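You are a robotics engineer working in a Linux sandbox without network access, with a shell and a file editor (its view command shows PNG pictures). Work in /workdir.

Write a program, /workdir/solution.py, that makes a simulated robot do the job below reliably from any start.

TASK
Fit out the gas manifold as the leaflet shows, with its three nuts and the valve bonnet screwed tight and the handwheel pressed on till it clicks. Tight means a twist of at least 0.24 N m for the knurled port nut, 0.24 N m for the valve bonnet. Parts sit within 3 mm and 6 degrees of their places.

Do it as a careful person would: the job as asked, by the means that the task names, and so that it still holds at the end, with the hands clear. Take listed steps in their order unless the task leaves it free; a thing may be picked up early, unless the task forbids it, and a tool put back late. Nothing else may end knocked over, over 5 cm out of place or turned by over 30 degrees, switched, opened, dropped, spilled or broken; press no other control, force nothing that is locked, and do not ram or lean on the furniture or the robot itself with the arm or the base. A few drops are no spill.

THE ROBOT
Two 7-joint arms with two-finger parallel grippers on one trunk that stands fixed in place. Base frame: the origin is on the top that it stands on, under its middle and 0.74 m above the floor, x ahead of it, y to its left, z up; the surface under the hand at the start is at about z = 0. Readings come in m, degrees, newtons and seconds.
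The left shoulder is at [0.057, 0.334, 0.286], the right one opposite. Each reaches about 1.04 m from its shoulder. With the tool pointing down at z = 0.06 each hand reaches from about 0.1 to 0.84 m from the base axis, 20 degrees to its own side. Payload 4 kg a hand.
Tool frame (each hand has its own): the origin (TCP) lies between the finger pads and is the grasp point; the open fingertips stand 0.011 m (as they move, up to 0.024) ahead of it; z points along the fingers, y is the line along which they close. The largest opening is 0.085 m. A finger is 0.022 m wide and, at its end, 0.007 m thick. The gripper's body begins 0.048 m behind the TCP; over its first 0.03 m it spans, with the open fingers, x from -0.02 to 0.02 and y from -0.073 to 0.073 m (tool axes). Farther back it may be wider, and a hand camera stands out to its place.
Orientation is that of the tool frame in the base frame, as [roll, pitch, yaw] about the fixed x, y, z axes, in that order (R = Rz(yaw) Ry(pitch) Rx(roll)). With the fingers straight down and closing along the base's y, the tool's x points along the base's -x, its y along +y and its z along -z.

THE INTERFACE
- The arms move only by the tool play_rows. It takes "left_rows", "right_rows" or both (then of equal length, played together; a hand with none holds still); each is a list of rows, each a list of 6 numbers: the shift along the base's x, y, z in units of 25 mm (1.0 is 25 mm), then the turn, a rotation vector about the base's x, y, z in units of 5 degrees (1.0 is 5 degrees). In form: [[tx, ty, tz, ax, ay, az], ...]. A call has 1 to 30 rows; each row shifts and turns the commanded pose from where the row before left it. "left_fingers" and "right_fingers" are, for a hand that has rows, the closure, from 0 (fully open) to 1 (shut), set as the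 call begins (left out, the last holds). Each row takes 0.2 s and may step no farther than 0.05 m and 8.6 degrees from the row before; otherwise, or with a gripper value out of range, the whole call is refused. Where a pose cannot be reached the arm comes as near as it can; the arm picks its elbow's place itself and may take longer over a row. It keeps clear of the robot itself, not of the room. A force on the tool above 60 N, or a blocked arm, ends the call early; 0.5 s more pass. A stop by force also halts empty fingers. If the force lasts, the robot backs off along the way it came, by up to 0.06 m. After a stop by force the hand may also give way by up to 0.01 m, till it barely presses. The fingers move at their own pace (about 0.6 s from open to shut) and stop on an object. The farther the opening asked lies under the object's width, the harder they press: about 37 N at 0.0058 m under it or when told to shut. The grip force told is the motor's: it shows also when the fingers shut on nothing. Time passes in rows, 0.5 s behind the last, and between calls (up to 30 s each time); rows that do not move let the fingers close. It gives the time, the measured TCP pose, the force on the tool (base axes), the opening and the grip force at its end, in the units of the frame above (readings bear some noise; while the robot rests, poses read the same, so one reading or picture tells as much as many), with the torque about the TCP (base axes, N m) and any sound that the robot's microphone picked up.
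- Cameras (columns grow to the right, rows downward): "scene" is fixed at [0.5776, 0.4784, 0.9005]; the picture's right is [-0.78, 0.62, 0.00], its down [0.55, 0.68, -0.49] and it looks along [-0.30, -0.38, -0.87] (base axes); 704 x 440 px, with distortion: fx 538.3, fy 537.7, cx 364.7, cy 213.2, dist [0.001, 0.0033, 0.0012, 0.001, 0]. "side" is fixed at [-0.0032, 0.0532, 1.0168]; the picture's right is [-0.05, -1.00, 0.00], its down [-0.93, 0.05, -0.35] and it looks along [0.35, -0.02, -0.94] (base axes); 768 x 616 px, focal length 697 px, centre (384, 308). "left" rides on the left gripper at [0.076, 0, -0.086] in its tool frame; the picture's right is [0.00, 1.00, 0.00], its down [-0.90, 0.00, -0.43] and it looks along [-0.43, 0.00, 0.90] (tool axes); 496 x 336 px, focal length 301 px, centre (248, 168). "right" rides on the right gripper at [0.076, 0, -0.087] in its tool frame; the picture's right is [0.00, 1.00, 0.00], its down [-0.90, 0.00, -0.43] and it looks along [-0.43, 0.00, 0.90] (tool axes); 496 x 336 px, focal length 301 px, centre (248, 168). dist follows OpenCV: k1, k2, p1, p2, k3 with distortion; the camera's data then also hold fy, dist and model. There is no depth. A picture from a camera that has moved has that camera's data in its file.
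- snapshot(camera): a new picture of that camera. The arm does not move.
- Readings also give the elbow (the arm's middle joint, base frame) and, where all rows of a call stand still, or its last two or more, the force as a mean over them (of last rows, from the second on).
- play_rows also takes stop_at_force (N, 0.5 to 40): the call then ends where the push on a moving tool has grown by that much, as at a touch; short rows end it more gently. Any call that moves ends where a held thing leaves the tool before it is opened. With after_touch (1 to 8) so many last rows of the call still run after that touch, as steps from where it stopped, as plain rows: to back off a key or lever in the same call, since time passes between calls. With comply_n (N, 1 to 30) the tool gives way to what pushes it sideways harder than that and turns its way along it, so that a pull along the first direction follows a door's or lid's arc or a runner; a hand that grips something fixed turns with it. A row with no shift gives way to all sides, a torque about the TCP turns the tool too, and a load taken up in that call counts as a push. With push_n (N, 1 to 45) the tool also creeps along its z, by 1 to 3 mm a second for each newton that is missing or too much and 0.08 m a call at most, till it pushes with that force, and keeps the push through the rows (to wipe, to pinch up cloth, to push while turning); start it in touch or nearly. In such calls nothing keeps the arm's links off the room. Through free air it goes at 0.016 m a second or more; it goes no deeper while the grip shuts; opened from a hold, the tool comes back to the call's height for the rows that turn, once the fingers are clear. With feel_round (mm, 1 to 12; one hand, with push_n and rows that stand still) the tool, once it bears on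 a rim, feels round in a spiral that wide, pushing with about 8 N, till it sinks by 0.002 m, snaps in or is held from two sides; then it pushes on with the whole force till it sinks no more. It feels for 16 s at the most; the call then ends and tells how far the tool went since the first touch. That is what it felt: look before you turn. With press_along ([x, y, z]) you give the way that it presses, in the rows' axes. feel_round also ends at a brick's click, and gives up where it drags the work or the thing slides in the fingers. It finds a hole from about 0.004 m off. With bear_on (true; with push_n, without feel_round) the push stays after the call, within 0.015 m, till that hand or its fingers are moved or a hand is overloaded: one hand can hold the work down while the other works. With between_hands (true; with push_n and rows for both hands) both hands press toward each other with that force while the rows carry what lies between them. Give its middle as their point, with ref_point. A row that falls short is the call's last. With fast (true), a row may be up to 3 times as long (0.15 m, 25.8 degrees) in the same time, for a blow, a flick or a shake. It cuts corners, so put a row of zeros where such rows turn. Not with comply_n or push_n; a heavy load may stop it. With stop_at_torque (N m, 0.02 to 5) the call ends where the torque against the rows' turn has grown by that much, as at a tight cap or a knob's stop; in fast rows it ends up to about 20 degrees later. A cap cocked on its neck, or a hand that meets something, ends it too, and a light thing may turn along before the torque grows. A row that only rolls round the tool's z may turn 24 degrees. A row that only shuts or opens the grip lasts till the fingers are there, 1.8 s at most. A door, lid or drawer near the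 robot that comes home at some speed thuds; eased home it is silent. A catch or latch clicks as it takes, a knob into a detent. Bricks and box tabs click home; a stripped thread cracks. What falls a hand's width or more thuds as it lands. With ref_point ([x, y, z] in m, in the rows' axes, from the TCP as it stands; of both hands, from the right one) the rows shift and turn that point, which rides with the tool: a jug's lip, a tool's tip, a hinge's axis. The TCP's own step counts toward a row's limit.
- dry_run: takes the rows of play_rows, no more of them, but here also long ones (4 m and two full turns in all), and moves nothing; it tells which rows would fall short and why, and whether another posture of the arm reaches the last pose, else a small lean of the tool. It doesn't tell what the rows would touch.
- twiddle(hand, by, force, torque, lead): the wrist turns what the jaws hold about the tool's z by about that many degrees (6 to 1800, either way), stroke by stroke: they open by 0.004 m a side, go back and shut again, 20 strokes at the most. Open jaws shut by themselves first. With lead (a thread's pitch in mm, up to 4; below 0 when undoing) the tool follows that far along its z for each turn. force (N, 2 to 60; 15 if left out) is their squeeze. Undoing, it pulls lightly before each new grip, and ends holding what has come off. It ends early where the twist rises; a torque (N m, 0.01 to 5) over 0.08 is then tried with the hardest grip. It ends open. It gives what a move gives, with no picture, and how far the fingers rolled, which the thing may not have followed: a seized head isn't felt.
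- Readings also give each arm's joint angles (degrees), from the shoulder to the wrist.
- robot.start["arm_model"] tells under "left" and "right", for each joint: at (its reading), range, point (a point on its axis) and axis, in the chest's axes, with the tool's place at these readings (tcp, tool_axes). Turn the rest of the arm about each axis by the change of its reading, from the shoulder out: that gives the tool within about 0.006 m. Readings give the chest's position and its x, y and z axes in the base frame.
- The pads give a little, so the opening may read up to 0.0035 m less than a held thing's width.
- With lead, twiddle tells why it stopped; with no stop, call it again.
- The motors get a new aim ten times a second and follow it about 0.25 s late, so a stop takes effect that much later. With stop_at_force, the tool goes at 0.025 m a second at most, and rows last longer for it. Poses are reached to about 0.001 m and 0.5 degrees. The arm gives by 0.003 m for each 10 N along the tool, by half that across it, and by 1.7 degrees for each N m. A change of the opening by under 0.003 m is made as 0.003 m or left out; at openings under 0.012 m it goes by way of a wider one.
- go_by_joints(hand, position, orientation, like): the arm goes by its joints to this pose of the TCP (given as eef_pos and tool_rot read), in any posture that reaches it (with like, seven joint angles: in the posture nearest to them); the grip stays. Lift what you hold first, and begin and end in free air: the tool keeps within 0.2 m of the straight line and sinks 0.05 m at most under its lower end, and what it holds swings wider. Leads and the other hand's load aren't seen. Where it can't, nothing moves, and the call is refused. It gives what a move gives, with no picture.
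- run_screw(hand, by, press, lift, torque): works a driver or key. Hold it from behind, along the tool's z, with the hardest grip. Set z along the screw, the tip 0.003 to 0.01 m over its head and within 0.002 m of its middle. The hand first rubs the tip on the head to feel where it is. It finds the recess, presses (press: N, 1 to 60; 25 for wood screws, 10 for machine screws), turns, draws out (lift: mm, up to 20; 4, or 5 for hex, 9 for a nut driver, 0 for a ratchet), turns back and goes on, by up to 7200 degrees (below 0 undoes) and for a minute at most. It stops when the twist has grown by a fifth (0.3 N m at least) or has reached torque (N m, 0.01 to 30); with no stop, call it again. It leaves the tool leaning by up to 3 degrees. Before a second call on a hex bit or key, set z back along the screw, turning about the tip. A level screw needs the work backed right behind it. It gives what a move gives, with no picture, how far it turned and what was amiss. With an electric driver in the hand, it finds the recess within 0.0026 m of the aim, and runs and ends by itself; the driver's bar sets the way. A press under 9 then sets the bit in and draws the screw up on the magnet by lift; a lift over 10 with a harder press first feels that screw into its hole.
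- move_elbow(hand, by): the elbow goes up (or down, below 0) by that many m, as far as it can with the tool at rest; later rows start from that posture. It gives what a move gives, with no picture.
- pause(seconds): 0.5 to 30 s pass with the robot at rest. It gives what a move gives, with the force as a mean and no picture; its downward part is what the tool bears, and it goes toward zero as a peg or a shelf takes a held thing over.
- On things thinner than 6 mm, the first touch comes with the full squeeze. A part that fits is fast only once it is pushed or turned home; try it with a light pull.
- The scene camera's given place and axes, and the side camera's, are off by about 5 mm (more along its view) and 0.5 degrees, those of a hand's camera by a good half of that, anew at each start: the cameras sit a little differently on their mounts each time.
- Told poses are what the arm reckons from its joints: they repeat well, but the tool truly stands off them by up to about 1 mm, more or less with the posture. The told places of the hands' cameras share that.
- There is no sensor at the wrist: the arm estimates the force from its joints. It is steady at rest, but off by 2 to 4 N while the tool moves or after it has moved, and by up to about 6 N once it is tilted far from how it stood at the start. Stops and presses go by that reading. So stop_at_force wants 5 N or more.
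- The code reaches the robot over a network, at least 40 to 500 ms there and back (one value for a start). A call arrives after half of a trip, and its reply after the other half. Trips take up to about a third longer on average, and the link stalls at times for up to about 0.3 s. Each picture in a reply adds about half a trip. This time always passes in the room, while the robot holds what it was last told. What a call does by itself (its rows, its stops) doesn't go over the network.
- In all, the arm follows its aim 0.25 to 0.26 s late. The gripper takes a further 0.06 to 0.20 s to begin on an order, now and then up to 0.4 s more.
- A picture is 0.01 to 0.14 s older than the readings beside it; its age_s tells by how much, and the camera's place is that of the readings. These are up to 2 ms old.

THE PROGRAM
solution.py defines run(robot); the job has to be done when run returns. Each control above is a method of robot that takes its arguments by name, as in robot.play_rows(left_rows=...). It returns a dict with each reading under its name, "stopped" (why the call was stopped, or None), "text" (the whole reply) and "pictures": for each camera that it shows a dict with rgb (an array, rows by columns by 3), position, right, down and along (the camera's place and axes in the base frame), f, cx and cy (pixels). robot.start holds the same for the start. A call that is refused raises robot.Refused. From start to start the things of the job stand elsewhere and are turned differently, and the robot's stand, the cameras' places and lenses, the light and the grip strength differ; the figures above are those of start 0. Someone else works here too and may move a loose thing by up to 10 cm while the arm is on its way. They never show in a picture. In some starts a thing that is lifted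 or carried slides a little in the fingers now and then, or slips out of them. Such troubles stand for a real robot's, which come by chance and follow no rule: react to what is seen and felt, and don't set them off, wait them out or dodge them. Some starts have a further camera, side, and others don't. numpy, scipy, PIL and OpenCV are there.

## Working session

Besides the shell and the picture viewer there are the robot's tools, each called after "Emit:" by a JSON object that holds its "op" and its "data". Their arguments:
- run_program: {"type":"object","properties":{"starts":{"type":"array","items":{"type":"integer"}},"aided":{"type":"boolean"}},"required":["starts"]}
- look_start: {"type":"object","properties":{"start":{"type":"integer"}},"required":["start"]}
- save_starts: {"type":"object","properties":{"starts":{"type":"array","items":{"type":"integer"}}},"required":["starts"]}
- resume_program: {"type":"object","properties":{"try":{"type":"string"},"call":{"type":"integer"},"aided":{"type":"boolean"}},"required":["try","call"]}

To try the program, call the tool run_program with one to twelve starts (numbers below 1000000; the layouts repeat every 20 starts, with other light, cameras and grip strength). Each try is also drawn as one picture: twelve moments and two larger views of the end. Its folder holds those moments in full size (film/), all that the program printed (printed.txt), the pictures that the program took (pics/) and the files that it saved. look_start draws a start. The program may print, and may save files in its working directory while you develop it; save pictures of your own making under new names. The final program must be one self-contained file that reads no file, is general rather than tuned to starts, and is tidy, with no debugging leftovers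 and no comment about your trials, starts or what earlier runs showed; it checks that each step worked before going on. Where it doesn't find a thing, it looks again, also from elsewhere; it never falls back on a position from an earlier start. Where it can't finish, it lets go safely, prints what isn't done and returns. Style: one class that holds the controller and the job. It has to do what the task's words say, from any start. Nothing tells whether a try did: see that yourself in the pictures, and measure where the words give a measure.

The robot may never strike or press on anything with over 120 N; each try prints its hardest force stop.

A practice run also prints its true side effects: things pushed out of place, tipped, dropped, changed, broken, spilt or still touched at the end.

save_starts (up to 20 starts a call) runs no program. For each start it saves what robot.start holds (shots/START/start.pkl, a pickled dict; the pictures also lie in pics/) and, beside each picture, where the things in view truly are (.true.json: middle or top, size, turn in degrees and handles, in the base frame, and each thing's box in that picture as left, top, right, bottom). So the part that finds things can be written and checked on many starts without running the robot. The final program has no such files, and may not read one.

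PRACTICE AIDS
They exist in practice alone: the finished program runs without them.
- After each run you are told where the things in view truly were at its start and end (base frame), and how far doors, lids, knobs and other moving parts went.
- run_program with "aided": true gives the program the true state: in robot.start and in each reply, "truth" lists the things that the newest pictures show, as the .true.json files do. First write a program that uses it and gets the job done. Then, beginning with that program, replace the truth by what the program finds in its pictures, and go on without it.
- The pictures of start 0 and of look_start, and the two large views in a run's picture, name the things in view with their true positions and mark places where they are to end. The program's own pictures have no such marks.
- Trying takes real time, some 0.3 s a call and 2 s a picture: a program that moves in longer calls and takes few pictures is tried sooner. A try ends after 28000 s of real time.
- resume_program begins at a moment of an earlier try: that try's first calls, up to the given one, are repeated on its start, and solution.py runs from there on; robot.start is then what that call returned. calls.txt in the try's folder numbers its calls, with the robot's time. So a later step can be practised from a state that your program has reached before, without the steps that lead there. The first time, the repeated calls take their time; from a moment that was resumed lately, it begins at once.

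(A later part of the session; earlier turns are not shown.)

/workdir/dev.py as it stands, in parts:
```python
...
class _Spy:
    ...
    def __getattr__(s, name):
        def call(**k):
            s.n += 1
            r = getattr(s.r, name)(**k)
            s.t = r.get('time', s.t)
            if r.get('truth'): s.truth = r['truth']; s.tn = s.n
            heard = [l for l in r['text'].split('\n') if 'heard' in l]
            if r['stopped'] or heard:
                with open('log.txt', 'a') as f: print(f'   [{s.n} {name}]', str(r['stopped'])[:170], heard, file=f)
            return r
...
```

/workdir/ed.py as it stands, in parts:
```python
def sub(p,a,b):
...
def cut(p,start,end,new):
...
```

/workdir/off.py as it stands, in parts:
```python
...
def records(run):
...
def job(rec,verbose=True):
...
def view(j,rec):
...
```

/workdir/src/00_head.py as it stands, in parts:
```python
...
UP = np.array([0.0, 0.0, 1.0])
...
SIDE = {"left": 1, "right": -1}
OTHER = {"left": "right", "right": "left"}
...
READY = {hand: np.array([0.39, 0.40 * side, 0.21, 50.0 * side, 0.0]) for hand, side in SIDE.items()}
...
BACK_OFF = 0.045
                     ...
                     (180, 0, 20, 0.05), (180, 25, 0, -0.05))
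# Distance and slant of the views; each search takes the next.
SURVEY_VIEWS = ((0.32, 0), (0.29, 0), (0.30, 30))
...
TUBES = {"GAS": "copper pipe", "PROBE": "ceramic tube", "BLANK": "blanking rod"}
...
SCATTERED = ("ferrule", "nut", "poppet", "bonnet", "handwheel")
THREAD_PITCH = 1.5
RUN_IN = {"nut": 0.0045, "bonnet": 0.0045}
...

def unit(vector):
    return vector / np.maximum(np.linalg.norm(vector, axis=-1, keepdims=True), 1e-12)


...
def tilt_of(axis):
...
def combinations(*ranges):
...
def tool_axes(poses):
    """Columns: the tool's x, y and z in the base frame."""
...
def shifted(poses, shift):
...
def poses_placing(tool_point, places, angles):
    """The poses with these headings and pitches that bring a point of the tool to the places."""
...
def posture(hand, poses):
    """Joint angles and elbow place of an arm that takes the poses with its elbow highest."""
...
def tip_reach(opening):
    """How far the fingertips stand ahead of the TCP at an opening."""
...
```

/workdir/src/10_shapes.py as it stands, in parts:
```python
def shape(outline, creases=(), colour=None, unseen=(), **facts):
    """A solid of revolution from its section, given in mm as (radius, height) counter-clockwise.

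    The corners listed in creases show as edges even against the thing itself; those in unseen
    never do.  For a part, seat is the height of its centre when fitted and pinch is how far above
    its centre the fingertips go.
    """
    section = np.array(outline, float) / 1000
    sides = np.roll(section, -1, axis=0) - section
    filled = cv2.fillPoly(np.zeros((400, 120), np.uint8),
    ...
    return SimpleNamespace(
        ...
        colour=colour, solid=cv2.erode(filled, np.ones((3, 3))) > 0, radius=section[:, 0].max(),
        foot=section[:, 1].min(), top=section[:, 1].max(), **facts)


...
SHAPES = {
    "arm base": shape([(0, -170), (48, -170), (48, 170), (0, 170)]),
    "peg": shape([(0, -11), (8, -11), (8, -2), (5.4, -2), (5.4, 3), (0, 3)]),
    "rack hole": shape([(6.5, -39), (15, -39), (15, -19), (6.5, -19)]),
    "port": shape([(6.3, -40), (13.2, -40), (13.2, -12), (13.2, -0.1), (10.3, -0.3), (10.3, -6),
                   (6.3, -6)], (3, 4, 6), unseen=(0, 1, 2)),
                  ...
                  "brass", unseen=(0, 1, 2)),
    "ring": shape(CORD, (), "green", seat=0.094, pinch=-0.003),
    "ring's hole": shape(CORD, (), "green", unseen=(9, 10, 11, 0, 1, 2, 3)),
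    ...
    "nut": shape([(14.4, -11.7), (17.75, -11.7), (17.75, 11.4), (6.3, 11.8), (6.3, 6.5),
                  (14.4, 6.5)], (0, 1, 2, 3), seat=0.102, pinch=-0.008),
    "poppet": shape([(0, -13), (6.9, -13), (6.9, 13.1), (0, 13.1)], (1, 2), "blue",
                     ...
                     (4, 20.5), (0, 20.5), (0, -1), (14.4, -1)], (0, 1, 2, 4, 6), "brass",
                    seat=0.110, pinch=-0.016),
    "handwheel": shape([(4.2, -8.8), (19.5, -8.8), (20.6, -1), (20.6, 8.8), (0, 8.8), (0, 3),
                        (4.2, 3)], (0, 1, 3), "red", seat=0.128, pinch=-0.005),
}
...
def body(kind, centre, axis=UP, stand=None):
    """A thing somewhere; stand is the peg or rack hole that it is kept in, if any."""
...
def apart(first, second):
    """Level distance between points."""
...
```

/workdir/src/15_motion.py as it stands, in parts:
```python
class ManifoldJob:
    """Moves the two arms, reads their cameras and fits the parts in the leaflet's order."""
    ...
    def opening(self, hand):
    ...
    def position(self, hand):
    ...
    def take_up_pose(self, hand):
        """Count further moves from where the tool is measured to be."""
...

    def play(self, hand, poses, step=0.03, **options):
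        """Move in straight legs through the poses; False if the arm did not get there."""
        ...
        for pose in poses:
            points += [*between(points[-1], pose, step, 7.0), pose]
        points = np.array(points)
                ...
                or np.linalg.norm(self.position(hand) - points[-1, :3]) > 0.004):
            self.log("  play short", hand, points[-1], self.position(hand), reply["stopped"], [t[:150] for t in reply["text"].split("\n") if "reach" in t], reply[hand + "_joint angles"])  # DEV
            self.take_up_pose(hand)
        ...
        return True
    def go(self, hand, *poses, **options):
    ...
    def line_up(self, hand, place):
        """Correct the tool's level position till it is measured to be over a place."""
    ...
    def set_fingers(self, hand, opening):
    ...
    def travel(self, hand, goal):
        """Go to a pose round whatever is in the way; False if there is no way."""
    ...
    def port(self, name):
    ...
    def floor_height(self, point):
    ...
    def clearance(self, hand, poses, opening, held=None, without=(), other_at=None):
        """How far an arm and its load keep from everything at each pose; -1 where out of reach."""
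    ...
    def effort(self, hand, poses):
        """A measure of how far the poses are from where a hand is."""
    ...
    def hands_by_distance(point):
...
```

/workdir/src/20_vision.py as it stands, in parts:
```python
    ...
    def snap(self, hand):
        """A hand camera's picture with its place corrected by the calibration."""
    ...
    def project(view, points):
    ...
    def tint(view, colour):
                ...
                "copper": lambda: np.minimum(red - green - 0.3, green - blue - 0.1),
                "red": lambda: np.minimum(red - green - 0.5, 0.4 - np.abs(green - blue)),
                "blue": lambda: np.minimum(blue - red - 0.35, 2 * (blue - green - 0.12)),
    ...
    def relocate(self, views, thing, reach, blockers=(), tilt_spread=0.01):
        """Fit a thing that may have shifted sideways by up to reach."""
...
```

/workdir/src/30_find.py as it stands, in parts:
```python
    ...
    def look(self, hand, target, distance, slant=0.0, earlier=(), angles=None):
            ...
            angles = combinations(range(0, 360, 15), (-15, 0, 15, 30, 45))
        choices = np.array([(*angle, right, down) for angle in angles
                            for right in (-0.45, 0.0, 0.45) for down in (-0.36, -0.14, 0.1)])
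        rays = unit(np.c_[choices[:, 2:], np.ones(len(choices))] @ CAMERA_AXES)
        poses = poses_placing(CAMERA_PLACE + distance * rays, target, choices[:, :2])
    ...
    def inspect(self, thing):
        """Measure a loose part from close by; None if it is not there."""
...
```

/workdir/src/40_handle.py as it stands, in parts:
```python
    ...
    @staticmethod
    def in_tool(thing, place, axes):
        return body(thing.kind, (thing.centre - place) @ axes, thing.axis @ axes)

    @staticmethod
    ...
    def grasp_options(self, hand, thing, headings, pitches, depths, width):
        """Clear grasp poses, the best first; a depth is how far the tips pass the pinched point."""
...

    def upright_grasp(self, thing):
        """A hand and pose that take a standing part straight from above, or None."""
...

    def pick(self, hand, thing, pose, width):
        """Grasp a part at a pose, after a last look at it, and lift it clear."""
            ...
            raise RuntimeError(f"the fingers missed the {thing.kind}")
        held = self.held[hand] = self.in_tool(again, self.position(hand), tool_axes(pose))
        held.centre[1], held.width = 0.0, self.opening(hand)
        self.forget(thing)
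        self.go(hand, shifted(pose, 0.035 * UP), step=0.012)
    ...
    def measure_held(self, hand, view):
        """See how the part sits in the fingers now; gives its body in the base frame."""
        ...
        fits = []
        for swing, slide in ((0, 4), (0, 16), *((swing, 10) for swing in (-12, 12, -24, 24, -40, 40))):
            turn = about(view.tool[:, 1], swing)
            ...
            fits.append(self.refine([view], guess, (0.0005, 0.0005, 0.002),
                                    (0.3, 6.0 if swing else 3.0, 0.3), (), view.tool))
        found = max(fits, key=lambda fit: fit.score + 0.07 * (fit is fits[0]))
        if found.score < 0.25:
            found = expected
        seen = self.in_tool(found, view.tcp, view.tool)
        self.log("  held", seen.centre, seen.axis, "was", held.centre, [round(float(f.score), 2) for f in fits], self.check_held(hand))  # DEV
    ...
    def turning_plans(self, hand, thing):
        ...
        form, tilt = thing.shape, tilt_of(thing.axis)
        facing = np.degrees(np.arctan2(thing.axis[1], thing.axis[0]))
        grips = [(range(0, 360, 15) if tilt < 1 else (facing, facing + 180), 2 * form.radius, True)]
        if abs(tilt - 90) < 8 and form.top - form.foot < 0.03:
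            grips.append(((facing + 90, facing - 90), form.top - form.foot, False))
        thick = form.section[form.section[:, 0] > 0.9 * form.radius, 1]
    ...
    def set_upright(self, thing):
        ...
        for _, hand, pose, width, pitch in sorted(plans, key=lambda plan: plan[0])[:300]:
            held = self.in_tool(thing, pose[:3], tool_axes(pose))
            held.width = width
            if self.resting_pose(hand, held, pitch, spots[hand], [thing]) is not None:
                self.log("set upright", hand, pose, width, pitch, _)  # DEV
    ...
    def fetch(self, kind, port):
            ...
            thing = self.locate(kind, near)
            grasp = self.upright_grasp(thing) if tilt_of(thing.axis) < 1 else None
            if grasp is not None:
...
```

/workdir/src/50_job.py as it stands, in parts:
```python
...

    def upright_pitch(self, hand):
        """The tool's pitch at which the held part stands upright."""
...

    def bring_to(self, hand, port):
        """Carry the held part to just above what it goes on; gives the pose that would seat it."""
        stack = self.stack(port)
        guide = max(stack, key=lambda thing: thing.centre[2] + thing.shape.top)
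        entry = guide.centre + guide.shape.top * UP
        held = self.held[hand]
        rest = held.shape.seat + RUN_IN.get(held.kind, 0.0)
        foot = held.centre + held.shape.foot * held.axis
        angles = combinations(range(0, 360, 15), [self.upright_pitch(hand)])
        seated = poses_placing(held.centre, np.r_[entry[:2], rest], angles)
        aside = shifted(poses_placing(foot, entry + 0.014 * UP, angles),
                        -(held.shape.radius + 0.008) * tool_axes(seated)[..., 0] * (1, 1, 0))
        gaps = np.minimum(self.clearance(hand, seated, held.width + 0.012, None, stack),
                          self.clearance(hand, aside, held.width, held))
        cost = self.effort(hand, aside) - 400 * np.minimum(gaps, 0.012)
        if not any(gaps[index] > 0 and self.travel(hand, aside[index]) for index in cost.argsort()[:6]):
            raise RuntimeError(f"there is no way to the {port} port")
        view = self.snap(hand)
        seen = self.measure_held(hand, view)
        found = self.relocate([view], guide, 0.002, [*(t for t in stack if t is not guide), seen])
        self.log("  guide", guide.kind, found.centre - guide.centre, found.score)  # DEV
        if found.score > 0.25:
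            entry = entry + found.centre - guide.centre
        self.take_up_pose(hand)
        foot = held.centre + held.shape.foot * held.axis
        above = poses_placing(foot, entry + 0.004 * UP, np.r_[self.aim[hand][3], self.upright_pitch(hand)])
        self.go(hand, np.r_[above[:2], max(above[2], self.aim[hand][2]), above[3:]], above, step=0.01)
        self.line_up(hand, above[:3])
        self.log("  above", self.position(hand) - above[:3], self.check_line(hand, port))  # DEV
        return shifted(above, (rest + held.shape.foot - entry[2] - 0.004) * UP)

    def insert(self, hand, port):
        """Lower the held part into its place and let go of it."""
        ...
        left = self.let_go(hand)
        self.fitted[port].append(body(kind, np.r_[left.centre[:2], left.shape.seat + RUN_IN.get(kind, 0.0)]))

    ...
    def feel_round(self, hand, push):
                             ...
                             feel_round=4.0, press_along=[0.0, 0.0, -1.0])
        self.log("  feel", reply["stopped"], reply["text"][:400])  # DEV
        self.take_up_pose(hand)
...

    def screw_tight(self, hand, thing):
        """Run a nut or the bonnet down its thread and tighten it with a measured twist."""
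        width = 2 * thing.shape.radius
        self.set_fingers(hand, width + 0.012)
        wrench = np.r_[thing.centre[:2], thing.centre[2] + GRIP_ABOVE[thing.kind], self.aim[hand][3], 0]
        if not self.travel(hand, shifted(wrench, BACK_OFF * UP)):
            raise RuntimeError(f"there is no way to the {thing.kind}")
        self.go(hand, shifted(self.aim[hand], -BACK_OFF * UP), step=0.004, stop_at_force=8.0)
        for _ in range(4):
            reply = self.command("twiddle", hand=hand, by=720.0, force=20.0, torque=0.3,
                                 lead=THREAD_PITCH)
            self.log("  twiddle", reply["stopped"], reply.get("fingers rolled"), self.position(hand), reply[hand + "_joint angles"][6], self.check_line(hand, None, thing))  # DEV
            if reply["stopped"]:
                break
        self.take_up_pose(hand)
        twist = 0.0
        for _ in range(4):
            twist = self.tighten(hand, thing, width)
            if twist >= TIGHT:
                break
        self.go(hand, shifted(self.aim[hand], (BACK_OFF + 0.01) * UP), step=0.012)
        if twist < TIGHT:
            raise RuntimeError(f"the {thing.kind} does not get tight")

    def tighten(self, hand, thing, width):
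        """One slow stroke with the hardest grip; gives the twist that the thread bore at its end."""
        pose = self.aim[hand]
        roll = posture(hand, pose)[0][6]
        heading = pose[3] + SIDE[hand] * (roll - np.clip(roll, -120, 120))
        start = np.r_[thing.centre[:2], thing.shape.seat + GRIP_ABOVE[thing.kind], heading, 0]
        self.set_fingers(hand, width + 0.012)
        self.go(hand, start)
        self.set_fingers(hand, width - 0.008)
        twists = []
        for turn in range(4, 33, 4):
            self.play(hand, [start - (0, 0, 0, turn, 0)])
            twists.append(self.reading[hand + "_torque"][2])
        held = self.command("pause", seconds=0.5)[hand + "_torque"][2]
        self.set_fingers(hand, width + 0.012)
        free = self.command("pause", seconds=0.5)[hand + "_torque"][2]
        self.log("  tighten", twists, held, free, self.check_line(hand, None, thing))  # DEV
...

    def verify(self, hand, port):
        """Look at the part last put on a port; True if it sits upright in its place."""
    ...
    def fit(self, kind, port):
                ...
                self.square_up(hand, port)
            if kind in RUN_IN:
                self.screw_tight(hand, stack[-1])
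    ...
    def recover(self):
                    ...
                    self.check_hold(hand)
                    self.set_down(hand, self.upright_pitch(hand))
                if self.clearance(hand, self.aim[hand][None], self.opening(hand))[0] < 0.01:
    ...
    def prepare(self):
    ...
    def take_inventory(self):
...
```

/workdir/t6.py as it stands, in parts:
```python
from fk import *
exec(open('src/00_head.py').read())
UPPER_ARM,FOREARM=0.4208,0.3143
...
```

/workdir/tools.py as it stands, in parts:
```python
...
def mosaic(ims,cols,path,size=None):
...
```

View /workdir/tmp/a.png

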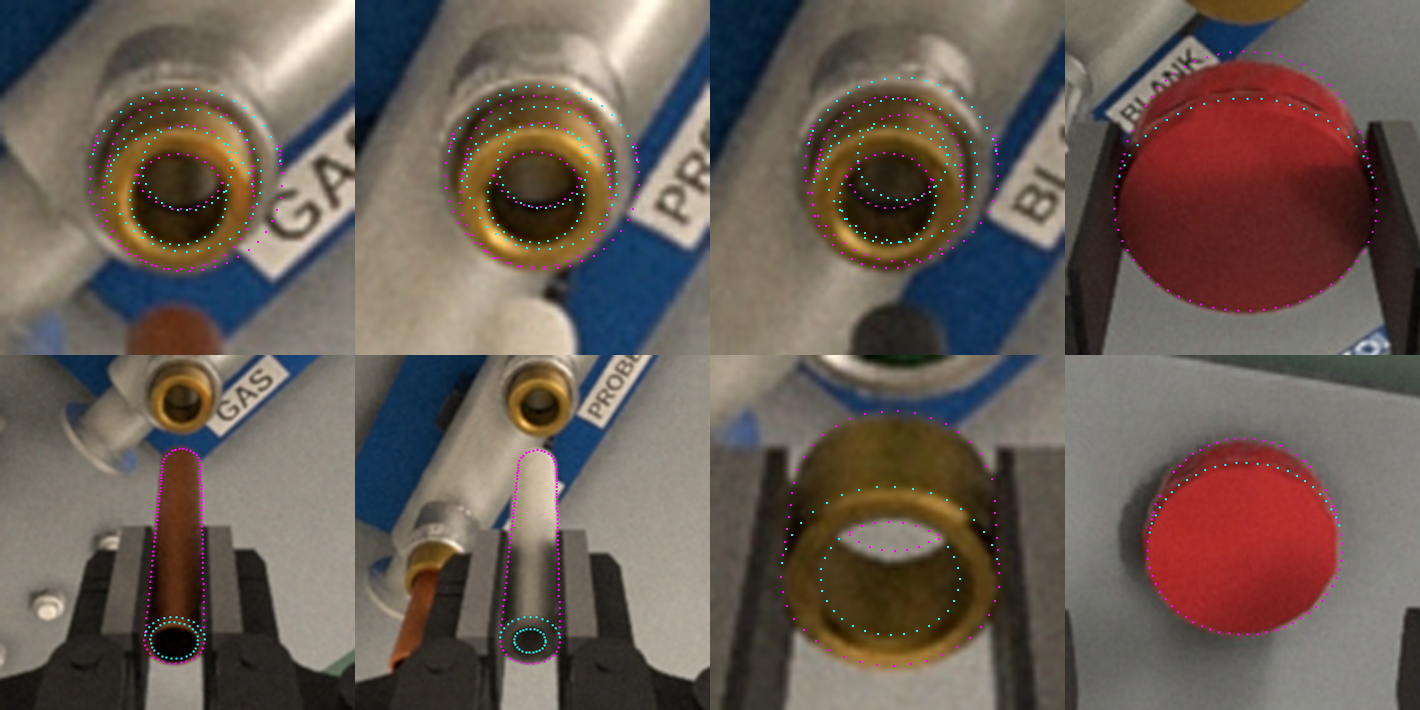

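```bash
cd /workdir && cat > t3.py <<'E'
from off import *
R=records('016'); ims=[]; data=[]
for p in (135,136,137,138,139,140,141):
    r=R[p-1]; j=job(r); v=view(j,r); t=[t for t in r['truth'] if 'handwheel' in t['name']][0]
    b=body('handwheel',t['centre']); data.append((j,v,t['centre'])); u=j.project(v,b.centre); s=int(0.06*301/np.linalg.norm(v.place-b.centre))
    ims.append(cv2.resize(cv2.getRectSubPix(v.raw.astype(np.uint8),(s,s),tuple(u)),(350,350),interpolation=cv2.INTER_CUBIC)); print(p,tilt_of(unit(v.place-b.centre)).round(),t.get('size'))
mosaic(ims,4,'tmp/a.png')
res=[]
for rt in (20.2,20.6,21):
  for rb in (17,18,19,20,20.6):
    for zb in (-8.8,-7,-5,-3):
        SHAPES['handwheel']=shape([(4.2,-8.8),(12,-8.8),(12,zb),(rb,zb),(rt,8.8),(0,8.8),(0,3),(4.2,3)],(0,1,3,4),'red')
        res.append((np.mean([j.relocate([v],body('handwheel',c),0.002).score for j,v,c in data]).round(3),rt,rb,zb))
print(sorted(res)[::-1][:8])
E
python t3.py
```

```text
135 8.0 [0.042, 0.042, 0.018]
136 29.0 [0.042, 0.042, 0.018]
137 29.0 [0.042, 0.042, 0.018]
138 27.0 [0.042, 0.042, 0.018]
139 36.0 [0.042, 0.042, 0.018]
140 15.0 [0.042, 0.042, 0.018]
141 31.0 [0.042, 0.042, 0.018]
[(np.float64(0.663), 20.6, 20, -5), (np.float64(0.656), 20.2, 20.6, -5), (np.float64(0.653), 20.2, 20, -7), (np.float64(0.652), 20.6, 19, -7), (np.float64(0.65), 20.6, 20.6, -3), (np.float64(0.645), 20.6, 19, -8.8), (np.float64(0.641), 20.6, 20, -7), (np.float64(0.635), 20.2, 19, -8.8)]
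```

View /workdir/tmp/a.png

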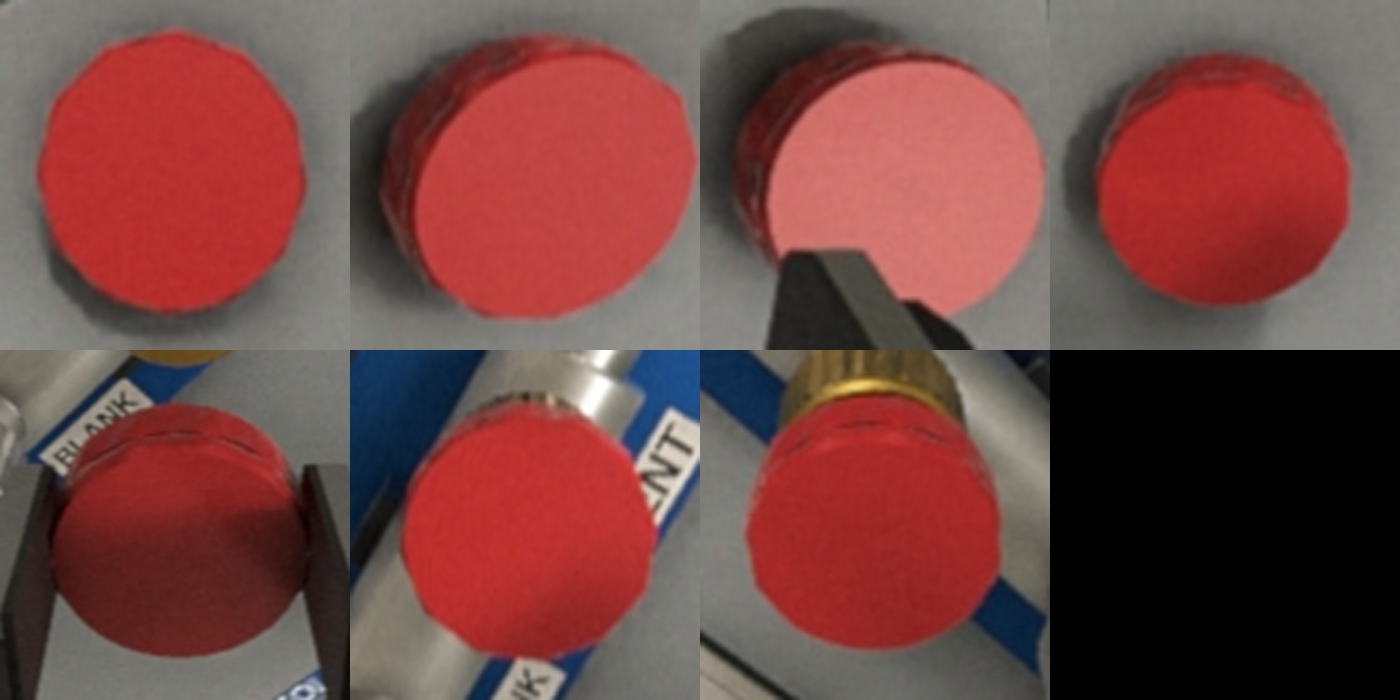

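```bash
cd /workdir && python - <<'E'
from ed import *
sub('10_shapes.py','''[(4.2, -8.8), (19.5, -8.8), (20.6, -1), (20.6, 8.8), (0, 8.8), (0, 3),
                        (4.2, 3)], (0, 1, 3), "red", seat=0.128, pinch=-0.005),''','''[(4.2, -8.8), (16, -8.8), (20, -5.5), (20.6, 8.8), (0, 8.8), (0, 3),
                        (4.2, 3)], (0, 3), "red", seat=0.128, pinch=-0.005),''')
sub('10_shapes.py','seat=0.094, pinch=-0.003','seat=0.094, pinch=-0.003, sinks=0.008')
sub('10_shapes.py','seat=0.102, pinch=-0.008','seat=0.102, pinch=-0.008, sinks=0.0045')
sub('10_shapes.py','seat=0.110, pinch=-0.016','seat=0.110, pinch=-0.016, sinks=0.0045')
sub('10_shapes.py','unseen=(), **facts','unseen=(), seat=0.0, pinch=0.0, sinks=0.0')
sub('10_shapes.py','top=section[:, 1].max(), **facts)','top=section[:, 1].max(), seat=seat, rest=seat + sinks, pinch=pinch)')
sub('10_shapes.py','''    never do.  For a part, seat is the height of its centre when fitted and pinch is how far above
    its centre the fingertips go.''','''    never do.  For a part, seat is the height of its centre when fitted, sinks how far above that
    it is let go, and pinch how far above its centre the fingertips go.''')
cut('00_head.py','THREAD_PITCH','\n\ndef unit','''THREADED = ("nut", "bonnet")
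THREAD_TURN, STROKE = 1080, 280
TIGHT = 0.28
''')
sub('20_vision.py','np.minimum(red - green - 0.5, 0.4 - np.abs(green - blue))','np.minimum(red - green - 0.38, 0.35 - np.abs(green - blue))')
sub('30_find.py','''        choices = np.array([(*angle, right, down) for angle in angles
                            for right in (-0.45, 0.0, 0.45) for down in (-0.36, -0.14, 0.1)])
''','''        choices = np.array([(*angle, *place) for angle in angles for place in PICTURE_PLACES])
''')
sub('00_head.py','# Distance and slant','''# Where a target may lie in a picture, right and down from its middle, clear of the fingers.
PICTURE_PLACES = (*itertools.product((-0.45, 0.0, 0.45), (-0.34, -0.12)), (0.0, 0.1))
# Distance and slant''')
sub('15_motion.py','step=0.03, **options):','step=0.03, turn=7.0, **options):')
sub('15_motion.py','pose, step, 7.0)','pose, step, turn)')
cut('40_handle.py','    def upright_grasp','    def pick','''    def seating_poses(self, hand, held, port):
        """The poses at all headings that hold a part upright on its port, with their clearances."""
        angles = combinations(range(0, 360, 15), [self.upright_pitch(held)])
        poses = poses_placing(held.centre, np.r_[self.port(port).centre[:2], held.shape.rest], angles)
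        away = READY[OTHER[hand]]
        return poses, np.minimum(self.clearance(hand, poses, held.width, other_at=away) + 0.001,
                                 self.clearance(hand, poses, held.width + 0.012, None, self.stack(port), away))

    def fitting_grasp(self, thing, port):
        """A hand and pose that take a part so that it can go straight on its port, or None."""
        form, width = thing.shape, 2 * thing.shape.radius
        headings, pinch = self.headings_across(thing), form.pinch
        if tilt_of(thing.axis) < 1:
            pinch = max(pinch, self.floor_height(thing.centre) + 0.0002 - thing.centre[2])
        thing.pinched = thing.centre + pinch * thing.axis
        limit = 55 if thing.kind in TUBES.values() else 20
        for steepest, hand in itertools.product((0, limit), self.hands_by_distance(thing.centre)):
            poses, depths, gaps = self.grasp_options(
                hand, thing, headings, range(-steepest, steepest + 1, 5),
                (0.0, -0.0015, -0.003, -0.0045) if form.top > 0.01 else (0.0,), width)
            poses, depths = poses[gaps > 0], depths[gaps > 0]
            helds = [self.in_tool(thing, pose[:3], tool_axes(pose), width) for pose in poses]
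            after = np.abs([self.upright_pitch(held) for held in helds])
            wide = self.clearance(hand, shifted(poses, 0.008 * UP), width + 0.02, None, [thing],
                                  READY[OTHER[hand]])
            cost = (self.effort(hand, poses) - 500 * np.minimum(wide, 0.008) - 1000 * depths
                    + (after + np.abs(poses[:, 4])) / 8)
            for index in [index for index in cost.argsort() if after[index] <= steepest + 1][:25]:
                if (self.seating_poses(hand, helds[index], port)[1] > 0).sum() > 2:
                    self.log("grasp", hand, poses[index], depths[index], after[index])  # DEV
                    return hand, poses[index]
        return None

''')
sub('40_handle.py','''    def in_tool(thing, place, axes):
        return body(thing.kind, (thing.centre - place) @ axes, thing.axis @ axes)
''','''    def in_tool(thing, place, axes, width):
        """A thing as it is held by fingers that are width apart."""
        held = body(thing.kind, (thing.centre - place) @ axes, thing.axis @ axes)
        held.width = width
        return held

    @staticmethod
    def upright_pitch(held):
        """The tool's pitch at which a held part stands upright."""
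        return np.degrees(np.arctan2(held.axis[0], -held.axis[2]))

    @staticmethod
    def headings_across(thing):
        """The headings at which the fingers close at right angles to a thing's axis."""
        facing = np.degrees(np.arctan2(thing.axis[1], thing.axis[0]))
        return np.arange(0, 360, 10) if tilt_of(thing.axis) < 1 else facing + np.array([0, 180])
''')
sub('40_handle.py','''self.in_tool(again, self.position(hand), tool_axes(pose))
        held.centre[1], held.width = 0.0, self.opening(hand)
''','''self.in_tool(again, self.position(hand), tool_axes(pose),
                                              self.opening(hand))
        held.centre[1] = 0.0
''')
sub('40_handle.py','seen = self.in_tool(found, view.tcp, view.tool)','seen = self.in_tool(found, view.tcp, view.tool, held.width)')
sub('40_handle.py','''            held = self.in_tool(thing, pose[:3], tool_axes(pose))
            held.width = width
''','''            held = self.in_tool(thing, pose[:3], tool_axes(pose), width)
''')
sub('40_handle.py','''        facing = np.degrees(np.arctan2(thing.axis[1], thing.axis[0]))
        grips = [(range(0, 360, 15) if tilt < 1 else (facing, facing + 180), 2 * form.radius, True)]
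''','''        grips = [(self.headings_across(thing), 2 * form.radius, True)]
''')
sub('40_handle.py','grips.append(((facing + 90, facing - 90), ','grips.append((grips[0][0] + 90, ')
sub('40_handle.py','grasp = self.upright_grasp(thing) if tilt_of(thing.axis) < 1 else None','grasp = self.fitting_grasp(thing, port)')
sub('40_handle.py','6.0 if swing else 3.0','6.0 if swing else 1.0')
sub('40_handle.py','(-12, 12, -24, 24, -40, 40)','(-9, 9, -20, 20, -36, 36)')
sub('40_handle.py','fit.score + 0.07 * (fit is fits[0])','fit.score + 0.1 * (fit is fits[0])')
cut('50_job.py','    def upright_pitch','    def insert','''    def bring_to(self, hand, port):
        """Carry the held part to just above what it goes on; gives the pose that would seat it."""
        stack, held = self.stack(port), self.held[hand]
        guide = max(stack, key=lambda thing: thing.centre[2] + thing.shape.top)
        entry = guide.centre + guide.shape.top * UP
        rise = entry[2] - held.shape.foot - held.shape.rest
        seated, gaps = self.seating_poses(hand, held, port)
        back = -tool_axes(seated)[..., 0] * (1, 1, 0)
        for share in (0.3, 0.6, 1.0):
            aside = shifted(seated, (rise + 0.018) * UP + 0.04 * share * back)
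            gaps = np.minimum(gaps, self.clearance(hand, aside, held.width, held) - 0.002)
        cost = self.effort(hand, aside) - 400 * np.minimum(gaps, 0.012)
        if not any(gaps[index] > 0 and self.travel(hand, aside[index]) for index in cost.argsort()[:6]):
            raise RuntimeError(f"there is no way to the {port} port")
        view = self.snap(hand)
        seen = self.measure_held(hand, view)
        found = self.relocate([view], guide, 0.002, [*(t for t in stack if t is not guide), seen])
        self.log("  guide", guide.kind, found.centre - guide.centre, found.score)  # DEV
        if found.score > 0.25:
            entry = entry + found.centre - guide.centre
        self.take_up_pose(hand)
        above = poses_placing(held.centre + held.shape.foot * held.axis, entry + 0.004 * UP,
                              np.r_[self.aim[hand][3], self.upright_pitch(held)])
        self.go(hand, np.r_[above[:2], max(above[2], self.aim[hand][2]), above[3:]], above, step=0.012)
        self.line_up(hand, above[:3])
        self.log("  above", self.position(hand) - above[:3], self.check_line(hand, port))  # DEV
        return shifted(above, -(rise + 0.004) * UP)

''')
sub('50_job.py','left.shape.seat + RUN_IN.get(kind, 0.0)','left.shape.rest')
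sub('50_job.py','if kind in RUN_IN:','if kind in THREADED:')
sub('50_job.py','self.upright_pitch(hand))','self.upright_pitch(self.held[hand]))')
sub('50_job.py','reply["stopped"], reply["text"][:400])','str(reply["stopped"])[:80])')
cut('50_job.py','    def screw_tight','    def verify','''    def screw_tight(self, hand, thing):
        """Run a nut or the bonnet down its thread and tighten it with a measured twist."""
        form, width = thing.shape, 2 * thing.shape.radius
        pose = np.r_[thing.centre[:2], form.seat + form.foot - 0.002 + tip_reach(width), 0, 0]
        pose[3] = SIDE[hand] * posture(hand, pose)[0][6] + STROKE / 2
        self.set_fingers(hand, width + 0.012)
        if not self.travel(hand, shifted(pose, BACK_OFF * UP)):
            raise RuntimeError(f"there is no way to the {thing.kind}")
        pose[3] = self.aim[hand][3]
        self.go(hand, shifted(pose, (thing.centre[2] - form.seat) * UP), step=0.004, stop_at_force=8.0)
        twist = 0.0
        for _ in range(9):
            if thing.centre[2] > form.seat:
                self.stroke(hand, thing, pose)
            else:
                twist = self.tighten(hand, thing, pose)
                if twist >= TIGHT:
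                    break
                if twist < TIGHT * 0.6:
                    self.stroke(hand, thing, pose)
        self.go(hand, shifted(self.aim[hand], BACK_OFF * UP), step=0.012)
        if twist < TIGHT:
            raise RuntimeError(f"the {thing.kind} does not get tight")

    def roll_to(self, hand, heading):
        return self.play(hand, [np.r_[self.aim[hand][:3], heading, self.aim[hand][4]]], turn=22.0)

    def stroke(self, hand, thing, pose):
        """Turn a threaded part by one full roll of the wrist, in a light grip that slips at the end."""
        form, width = thing.shape, 2 * thing.shape.radius
        self.roll_to(hand, pose[3])
        self.go(hand, shifted(pose, (thing.centre[2] - form.seat) * UP))
        self.line_up(hand, pose[:3])
        self.set_fingers(hand, width - 0.002)
        self.roll_to(hand, pose[3] - STROKE)
        self.log("  stroke", self.position(hand), self.reading[hand + "_wrist_force"], self.reading[hand + "_torque"][2], self.reading[hand + "_grip_force"], self.reading[hand + "_joint angles"], self.check_line(hand, None, thing))  # DEV
        self.set_fingers(hand, width + 0.012)
        thing.centre[2] = max(form.seat, thing.centre[2] - (form.rest - form.seat) * STROKE / THREAD_TURN)

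    def tighten(self, hand, thing, pose):
        """A slow turn with the hardest grip, which slips at a safe twist; gives the twist reached."""
        def twists(steps):
            for _ in range(steps):
                self.play(hand, [self.aim[hand] - (0, 0, 0, 5, 0)])
                yield self.reading[hand + "_torque"][2]

        width = 2 * thing.shape.radius
        self.roll_to(hand, pose[3] - STROKE + 70)
        self.line_up(hand, pose[:3])
        free = list(twists(3))
        self.set_fingers(hand, width - 0.008)
        gripped = list(twists(8))
        self.set_fingers(hand, width + 0.012)
        self.log("  tighten", free, gripped, self.check_line(hand, None, thing))  # DEV
        return np.mean(sorted(gripped)[-3:]) - np.mean(free)

''')
sub('15_motion.py','''self.position(hand), reply["stopped"], [t''','''self.position(hand), bool(reply["stopped"]), [t''')
sub('dev.py',"str(r['stopped'])[:170]","str(r['stopped'])[:110]")
E
cat > x2.py <<'E'
def run(robot):
    job = ManifoldJob(_Spy(robot))
    try:
        job.prepare(); job.take_inventory(); job.log('STEP', 0)
        job.log('TRUTH', [(t['name'][-7:], t['centre']) for t in job.robot.truth if 'manifold' in t['name']])
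        for t in list(job.loose):
            if t.stand is None:
                f = job.inspect(t)
                if f is not None: job.log('  direct', job.fitting_grasp(f, 'VENT' if f.kind in ('poppet','bonnet','handwheel') else 'PROBE') is not None)
    except Exception:
        job.log(traceback.format_exc()); raise
E
python build.py x2.py
```

```text
1681 lines
```

Emit:
{"op": "run_program", "data": {"starts": [1,2,3,7,17,18], "aided": true}}

```text
start 1: the program ran to its end; ended at 283 s after 137 calls; force stops 0; side effects: none; picture: runs/017_start1/film.png
truly, at the start (base frame, m): seal ring middle [0.36, 0.37, 0.021], turned -90.0 degrees; brass ferrule middle [0.192, 0.349, 0.007], turned -33.0 degrees; copper inlet pipe middle [0.46, 0.268, 0.049], turned -90.0 degrees; seal ring middle [0.36, 0.315, 0.021], turned -90.0 degrees; brass ferrule middle [0.189, 0.123, 0.01], turned 89.0 degrees; ceramic probe tube middle [0.46, 0.372, 0.049], turned -90.0 degrees; seal ring middle [0.36, 0.26, 0.021], turned -90.0 degrees; brass ferrule middle [0.291, -0.037, 0.017], turned -142.0 degrees; blanking rod middle [0.46, 0.32, 0.049], turned -90.0 degrees; valve poppet middle [0.5, -0.264, 0.024], turned -21.0 degrees; knurled port nut middle [0.19, 0.019, 0.017], turned -163.0 degrees; knurled port nut middle [0.182, -0.197, 0.012], turned -105.0 degrees; knurled port nut middle [0.266, -0.323, 0.022], turned -75.0 degrees; valve bonnet middle [0.361, -0.346, 0.031], turned 78.0 degrees; valve handwheel middle [0.445, -0.229, 0.019], turned 76.0 degrees; wool carton middle [0.684, -0.07, 0.495], turned -93.0 degrees
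truly, at the end (base frame, m): seal ring middle [0.36, 0.37, 0.021], turned -90.0 degrees; brass ferrule middle [0.192, 0.349, 0.007], turned -33.0 degrees; copper inlet pipe middle [0.46, 0.268, 0.049], turned -90.0 degrees; seal ring middle [0.36, 0.315, 0.021], turned -90.0 degrees; brass ferrule middle [0.189, 0.123, 0.01], turned 89.0 degrees; ceramic probe tube middle [0.46, 0.372, 0.049], turned -90.0 degrees; seal ring middle [0.36, 0.26, 0.021], turned -90.0 degrees; brass ferrule middle [0.291, -0.037, 0.017], turned -142.0 degrees; blanking rod middle [0.46, 0.32, 0.049], turned -90.0 degrees; valve poppet middle [0.5, -0.264, 0.024], turned -21.0 degrees; knurled port nut middle [0.19, 0.019, 0.017], turned -163.0 degrees; knurled port nut middle [0.182, -0.197, 0.012], turned -105.0 degrees; knurled port nut middle [0.266, -0.323, 0.022], turned -75.0 degrees; valve bonnet middle [0.361, -0.346, 0.031], turned 78.0 degrees; valve handwheel middle [0.435, -0.309, 0.019], turned 77.0 degrees; gas manifold middle [0.415, 0.03, 0.054], turned -90.0 degrees

start 2: the program ran to its end; ended at 300 s after 144 calls; force stops 0; side effects: none; picture: runs/017_start2/film.png
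truly, at the start (base frame, m): seal ring middle [0.36, 0.27, 0.021], turned -90.0 degrees; brass ferrule middle [0.194, 0.056, 0.011], turned 82.0 degrees; copper inlet pipe middle [0.46, 0.168, 0.049], turned -90.0 degrees; seal ring middle [0.36, 0.215, 0.021], turned -90.0 degrees; brass ferrule middle [0.287, 0.05, 0.017], turned 120.0 degrees; ceramic probe tube middle [0.46, 0.272, 0.049], turned -90.0 degrees; seal ring middle [0.36, 0.16, 0.021], turned -90.0 degrees; brass ferrule middle [0.283, -0.018, 0.017], turned 65.0 degrees; blanking rod middle [0.46, 0.22, 0.049], turned -90.0 degrees; valve poppet middle [0.446, -0.357, 0.024], turned -135.0 degrees; knurled port nut middle [0.318, -0.297, 0.022], turned 83.0 degrees; knurled port nut middle [0.191, -0.058, 0.018], turned 32.0 degrees; knurled port nut middle [0.218, -0.226, 0.022], turned -104.0 degrees; valve bonnet middle [0.443, -0.476, 0.026], turned -172.0 degrees; valve handwheel middle [0.526, -0.403, 0.019], turned -40.0 degrees; fuse carton middle [0.695, -0.29, 0.483], turned -86.0 degrees
truly, at the end (base frame, m): seal ring middle [0.36, 0.27, 0.021], turned -90.0 degrees; brass ferrule middle [0.194, 0.056, 0.011], turned 82.0 degrees; copper inlet pipe middle [0.46, 0.168, 0.049], turned -90.0 degrees; seal ring middle [0.36, 0.215, 0.021], turned -90.0 degrees; brass ferrule middle [0.287, 0.05, 0.017], turned 120.0 degrees; ceramic probe tube middle [0.46, 0.272, 0.049], turned -90.0 degrees; seal ring middle [0.36, 0.16, 0.021], turned -90.0 degrees; brass ferrule middle [0.283, -0.018, 0.017], turned 65.0 degrees; blanking rod middle [0.46, 0.22, 0.049], turned -90.0 degrees; valve poppet middle [0.446, -0.357, 0.024], turned -135.0 degrees; knurled port nut middle [0.318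, -0.297, 0.022], turned 83.0 degrees; knurled port nut middle [0.191, -0.058, 0.018], turned 32.0 degrees; knurled port nut middle [0.218, -0.226, 0.022], turned -104.0 degrees; valve bonnet middle [0.443, -0.476, 0.026], turned -172.0 degrees; valve handwheel middle [0.526, -0.403, 0.019], turned -40.0 degrees; gas manifold middle [0.415, -0.07, 0.054], turned -90.0 degrees

start 3: the program ran to its end; ended at 288 s after 136 calls; force stops 0; side effects: none; picture: runs/017_start3/film.png
truly, at the start (base frame, m): seal ring middle [0.31, 0.32, 0.021], turned -90.0 degrees; brass ferrule middle [0.127, 0.155, 0.007], turned -120.0 degrees; copper inlet pipe middle [0.41, 0.218, 0.049], turned -90.0 degrees; seal ring middle [0.31, 0.265, 0.021], turned -90.0 degrees; brass ferrule middle [0.245, 0.324, 0.017], turned -153.0 degrees; ceramic probe tube middle [0.41, 0.322, 0.049], turned -90.0 degrees; seal ring middle [0.31, 0.21, 0.021], turned -90.0 degrees; brass ferrule middle [0.229, 0.156, 0.017], turned 165.0 degrees; blanking rod middle [0.41, 0.27, 0.049], turned -90.0 degrees; valve poppet middle [0.479, -0.276, 0.024], turned 141.0 degrees; knurled port nut middle [0.233, 0.107, 0.022], turned 17.0 degrees; knurled port nut middle [0.168, -0.113, 0.022], turned -90.0 degrees; knurled port nut middle [0.162, -0.241, 0.022], turned 148.0 degrees; valve bonnet middle [0.465, -0.367, 0.031], turned -43.0 degrees; valve handwheel middle [0.35, -0.425, 0.011], turned 73.0 degrees; wool carton middle [0.634, -0.12, 0.495], turned -93.0 degrees
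truly, at the end (base frame, m): seal ring middle [0.31, 0.32, 0.021], turned -90.0 degrees; brass ferrule middle [0.127, 0.155, 0.007], turned -120.0 degrees; copper inlet pipe middle [0.41, 0.218, 0.049], turned -90.0 degrees; seal ring middle [0.31, 0.265, 0.021], turned -90.0 degrees; brass ferrule middle [0.245, 0.324, 0.017], turned -153.0 degrees; ceramic probe tube middle [0.41, 0.322, 0.049], turned -90.0 degrees; seal ring middle [0.31, 0.21, 0.021], turned -90.0 degrees; brass ferrule middle [0.229, 0.156, 0.017], turned 165.0 degrees; blanking rod middle [0.41, 0.27, 0.049], turned -90.0 degrees; valve poppet middle [0.479, -0.276, 0.024], turned 141.0 degrees; knurled port nut middle [0.233, 0.107, 0.022], turned 17.0 degrees; knurled port nut middle [0.168, -0.113, 0.022], turned -90.0 degrees; knurled port nut middle [0.162, -0.241, 0.022], turned 148.0 degrees; valve bonnet middle [0.465, -0.367, 0.031], turned -43.0 degrees; valve handwheel middle [0.35, -0.425, 0.011], turned 73.0 degrees; tape carton middle [0.634, 0.24, 0.49], turned -88.0 degrees

start 7: the program ran to its end; ended at 273 s after 134 calls; force stops 0; side effects: none; picture: runs/017_start7/film.png
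truly, at the start (base frame, m): seal ring middle [0.36, 0.22, 0.021], turned -90.0 degrees; brass ferrule middle [0.293, 0.249, 0.017], turned 78.0 degrees; copper inlet pipe middle [0.46, 0.118, 0.049], turned -90.0 degrees; seal ring middle [0.36, 0.165, 0.021], turned -90.0 degrees; brass ferrule middle [0.309, 0.197, 0.017], turned 16.0 degrees; ceramic probe tube middle [0.46, 0.222, 0.049], turned -90.0 degrees; seal ring middle [0.36, 0.11, 0.021], turned -90.0 degrees; brass ferrule middle [0.244, -0.032, 0.017], turned -71.0 degrees; blanking rod middle [0.46, 0.17, 0.049], turned -90.0 degrees; valve poppet middle [0.334, -0.418, 0.024], turned 69.0 degrees; knurled port nut middle [0.225, -0.212, 0.022], turned -17.0 degrees; knurled port nut middle [0.217, -0.436, 0.022], turned -90.0 degrees; knurled port nut middle [0.265, -0.082, 0.022], turned 133.0 degrees; valve bonnet middle [0.594, -0.404, 0.015], turned -16.0 degrees; valve handwheel middle [0.5, -0.483, 0.019], turned 159.0 degrees; manifold leaflet middle [0.64, -0.12, 0.133], turned -90.0 degrees
truly, at the end (base frame, m): seal ring middle [0.36, 0.22, 0.021], turned -90.0 degrees; brass ferrule middle [0.293, 0.249, 0.017], turned 78.0 degrees; copper inlet pipe middle [0.46, 0.118, 0.049], turned -90.0 degrees; seal ring middle [0.36, 0.165, 0.021], turned -90.0 degrees; brass ferrule middle [0.309, 0.197, 0.017], turned 16.0 degrees; ceramic probe tube middle [0.46, 0.222, 0.049], turned -90.0 degrees; seal ring middle [0.36, 0.11, 0.021], turned -90.0 degrees; brass ferrule middle [0.244, -0.032, 0.017], turned -71.0 degrees; blanking rod middle [0.46, 0.17, 0.049], turned -90.0 degrees; valve poppet middle [0.334, -0.418, 0.024], turned 69.0 degrees; knurled port nut middle [0.225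, -0.212, 0.022], turned -17.0 degrees; knurled port nut middle [0.217, -0.436, 0.022], turned -90.0 degrees; knurled port nut middle [0.265, -0.082, 0.022], turned 133.0 degrees; valve bonnet middle [0.594, -0.404, 0.015], turned -16.0 degrees; valve handwheel middle [0.5, -0.483, 0.019], turned 159.0 degrees; manifold leaflet middle [0.64, -0.12, 0.133], turned -90.0 degrees

start 17: the program ran to its end; ended at 299 s after 145 calls; force stops 0; side effects: none; picture: runs/017_start17/film.png
truly, at the start (base frame, m): seal ring middle [0.31, 0.37, 0.021], turned -90.0 degrees; brass ferrule middle [0.204, 0.198, 0.017], turned -157.0 degrees; copper inlet pipe middle [0.41, 0.268, 0.049], turned -90.0 degrees; seal ring middle [0.31, 0.315, 0.021], turned -90.0 degrees; brass ferrule middle [0.156, 0.406, 0.017], turned 130.0 degrees; ceramic probe tube middle [0.41, 0.372, 0.049], turned -90.0 degrees; seal ring middle [0.31, 0.26, 0.021], turned -90.0 degrees; brass ferrule middle [0.161, 0.319, 0.017], turned -24.0 degrees; blanking rod middle [0.41, 0.32, 0.049], turned -90.0 degrees; valve poppet middle [0.499, -0.325, 0.007], turned -90.0 degrees; knurled port nut middle [0.142, -0.282, 0.018], turned 116.0 degrees; knurled port nut middle [0.193, 0.092, 0.022], turned -117.0 degrees; knurled port nut middle [0.134, -0.088, 0.012], turned -130.0 degrees; valve bonnet middle [0.386, -0.348, 0.031], turned -118.0 degrees; valve handwheel middle [0.303, -0.214, 0.019], turned 119.0 degrees; wool carton middle [0.634, -0.07, 0.495], turned -93.0 degrees
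truly, at the end (base frame, m): seal ring middle [0.31, 0.37, 0.021], turned -90.0 degrees; brass ferrule middle [0.204, 0.198, 0.017], turned -157.0 degrees; copper inlet pipe middle [0.41, 0.268, 0.049], turned -90.0 degrees; seal ring middle [0.31, 0.315, 0.021], turned -90.0 degrees; brass ferrule middle [0.156, 0.406, 0.017], turned 130.0 degrees; ceramic probe tube middle [0.41, 0.372, 0.049], turned -90.0 degrees; seal ring middle [0.31, 0.26, 0.021], turned -90.0 degrees; brass ferrule middle [0.161, 0.319, 0.017], turned -24.0 degrees; blanking rod middle [0.41, 0.32, 0.049], turned -90.0 degrees; valve poppet middle [0.499, -0.325, 0.007], turned -90.0 degrees; knurled port nut middle [0.142, -0.282, 0.018], turned 116.0 degrees; knurled port nut middle [0.193, 0.092, 0.022], turned -117.0 degrees; knurled port nut middle [0.134, -0.088, 0.012], turned -130.0 degrees; valve bonnet middle [0.386, -0.348, 0.031], turned -118.0 degrees; valve handwheel middle [0.303, -0.214, 0.019], turned 119.0 degrees; tape carton middle [0.634, 0.29, 0.49], turned -88.0 degrees

start 18: the program ran to its end; ended at 277 s after 141 calls; force stops 0; side effects: none; picture: runs/017_start18/film.png
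truly, at the start (base frame, m): seal ring middle [0.36, 0.37, 0.021], turned -90.0 degrees; brass ferrule middle [0.19, 0.388, 0.007], turned 2.0 degrees; copper inlet pipe middle [0.46, 0.268, 0.049], turned -90.0 degrees; seal ring middle [0.36, 0.315, 0.021], turned -90.0 degrees; brass ferrule middle [0.276, 0.058, 0.017], turned 54.0 degrees; ceramic probe tube middle [0.46, 0.372, 0.049], turned -90.0 degrees; seal ring middle [0.36, 0.26, 0.021], turned -90.0 degrees; brass ferrule middle [0.297, 0.371, 0.017], turned 63.0 degrees; blanking rod middle [0.46, 0.32, 0.049], turned -90.0 degrees; valve poppet middle [0.477, -0.369, 0.014], turned 149.0 degrees; knurled port nut middle [0.216, 0.106, 0.022], turned 67.0 degrees; knurled port nut middle [0.292, 0.186, 0.022], turned 116.0 degrees; knurled port nut middle [0.19, -0.003, 0.017], turned 64.0 degrees; valve bonnet middle [0.38, -0.248, 0.031], turned 164.0 degrees; valve handwheel middle [0.547, -0.288, 0.011], turned 119.0 degrees; gas manifold middle [0.415, 0.03, 0.054], turned -90.0 degrees
truly, at the end (base frame, m): seal ring middle [0.36, 0.37, 0.021], turned -90.0 degrees; brass ferrule middle [0.19, 0.388, 0.007], turned 2.0 degrees; copper inlet pipe middle [0.46, 0.268, 0.049], turned -90.0 degrees; seal ring middle [0.36, 0.315, 0.021], turned -90.0 degrees; brass ferrule middle [0.276, 0.058, 0.017], turned 54.0 degrees; ceramic probe tube middle [0.46, 0.372, 0.049], turned -90.0 degrees; seal ring middle [0.36, 0.26, 0.021], turned -90.0 degrees; brass ferrule middle [0.297, 0.371, 0.017], turned 63.0 degrees; blanking rod middle [0.46, 0.32, 0.049], turned -90.0 degrees; valve poppet middle [0.477, -0.369, 0.014], turned 149.0 degrees; knurled port nut middle [0.216, 0.106, 0.022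], turned 67.0 degrees; knurled port nut middle [0.292, 0.186, 0.022], turned 116.0 degrees; knurled port nut middle [0.19, -0.003, 0.017], turned 64.0 degrees; valve bonnet middle [0.38, -0.248, 0.031], turned 164.0 degrees; valve handwheel middle [0.547, -0.288, 0.011], turned 119.0 degrees; manifold leaflet middle [0.64, 0.03, 0.133], turned -90.0 degrees
```

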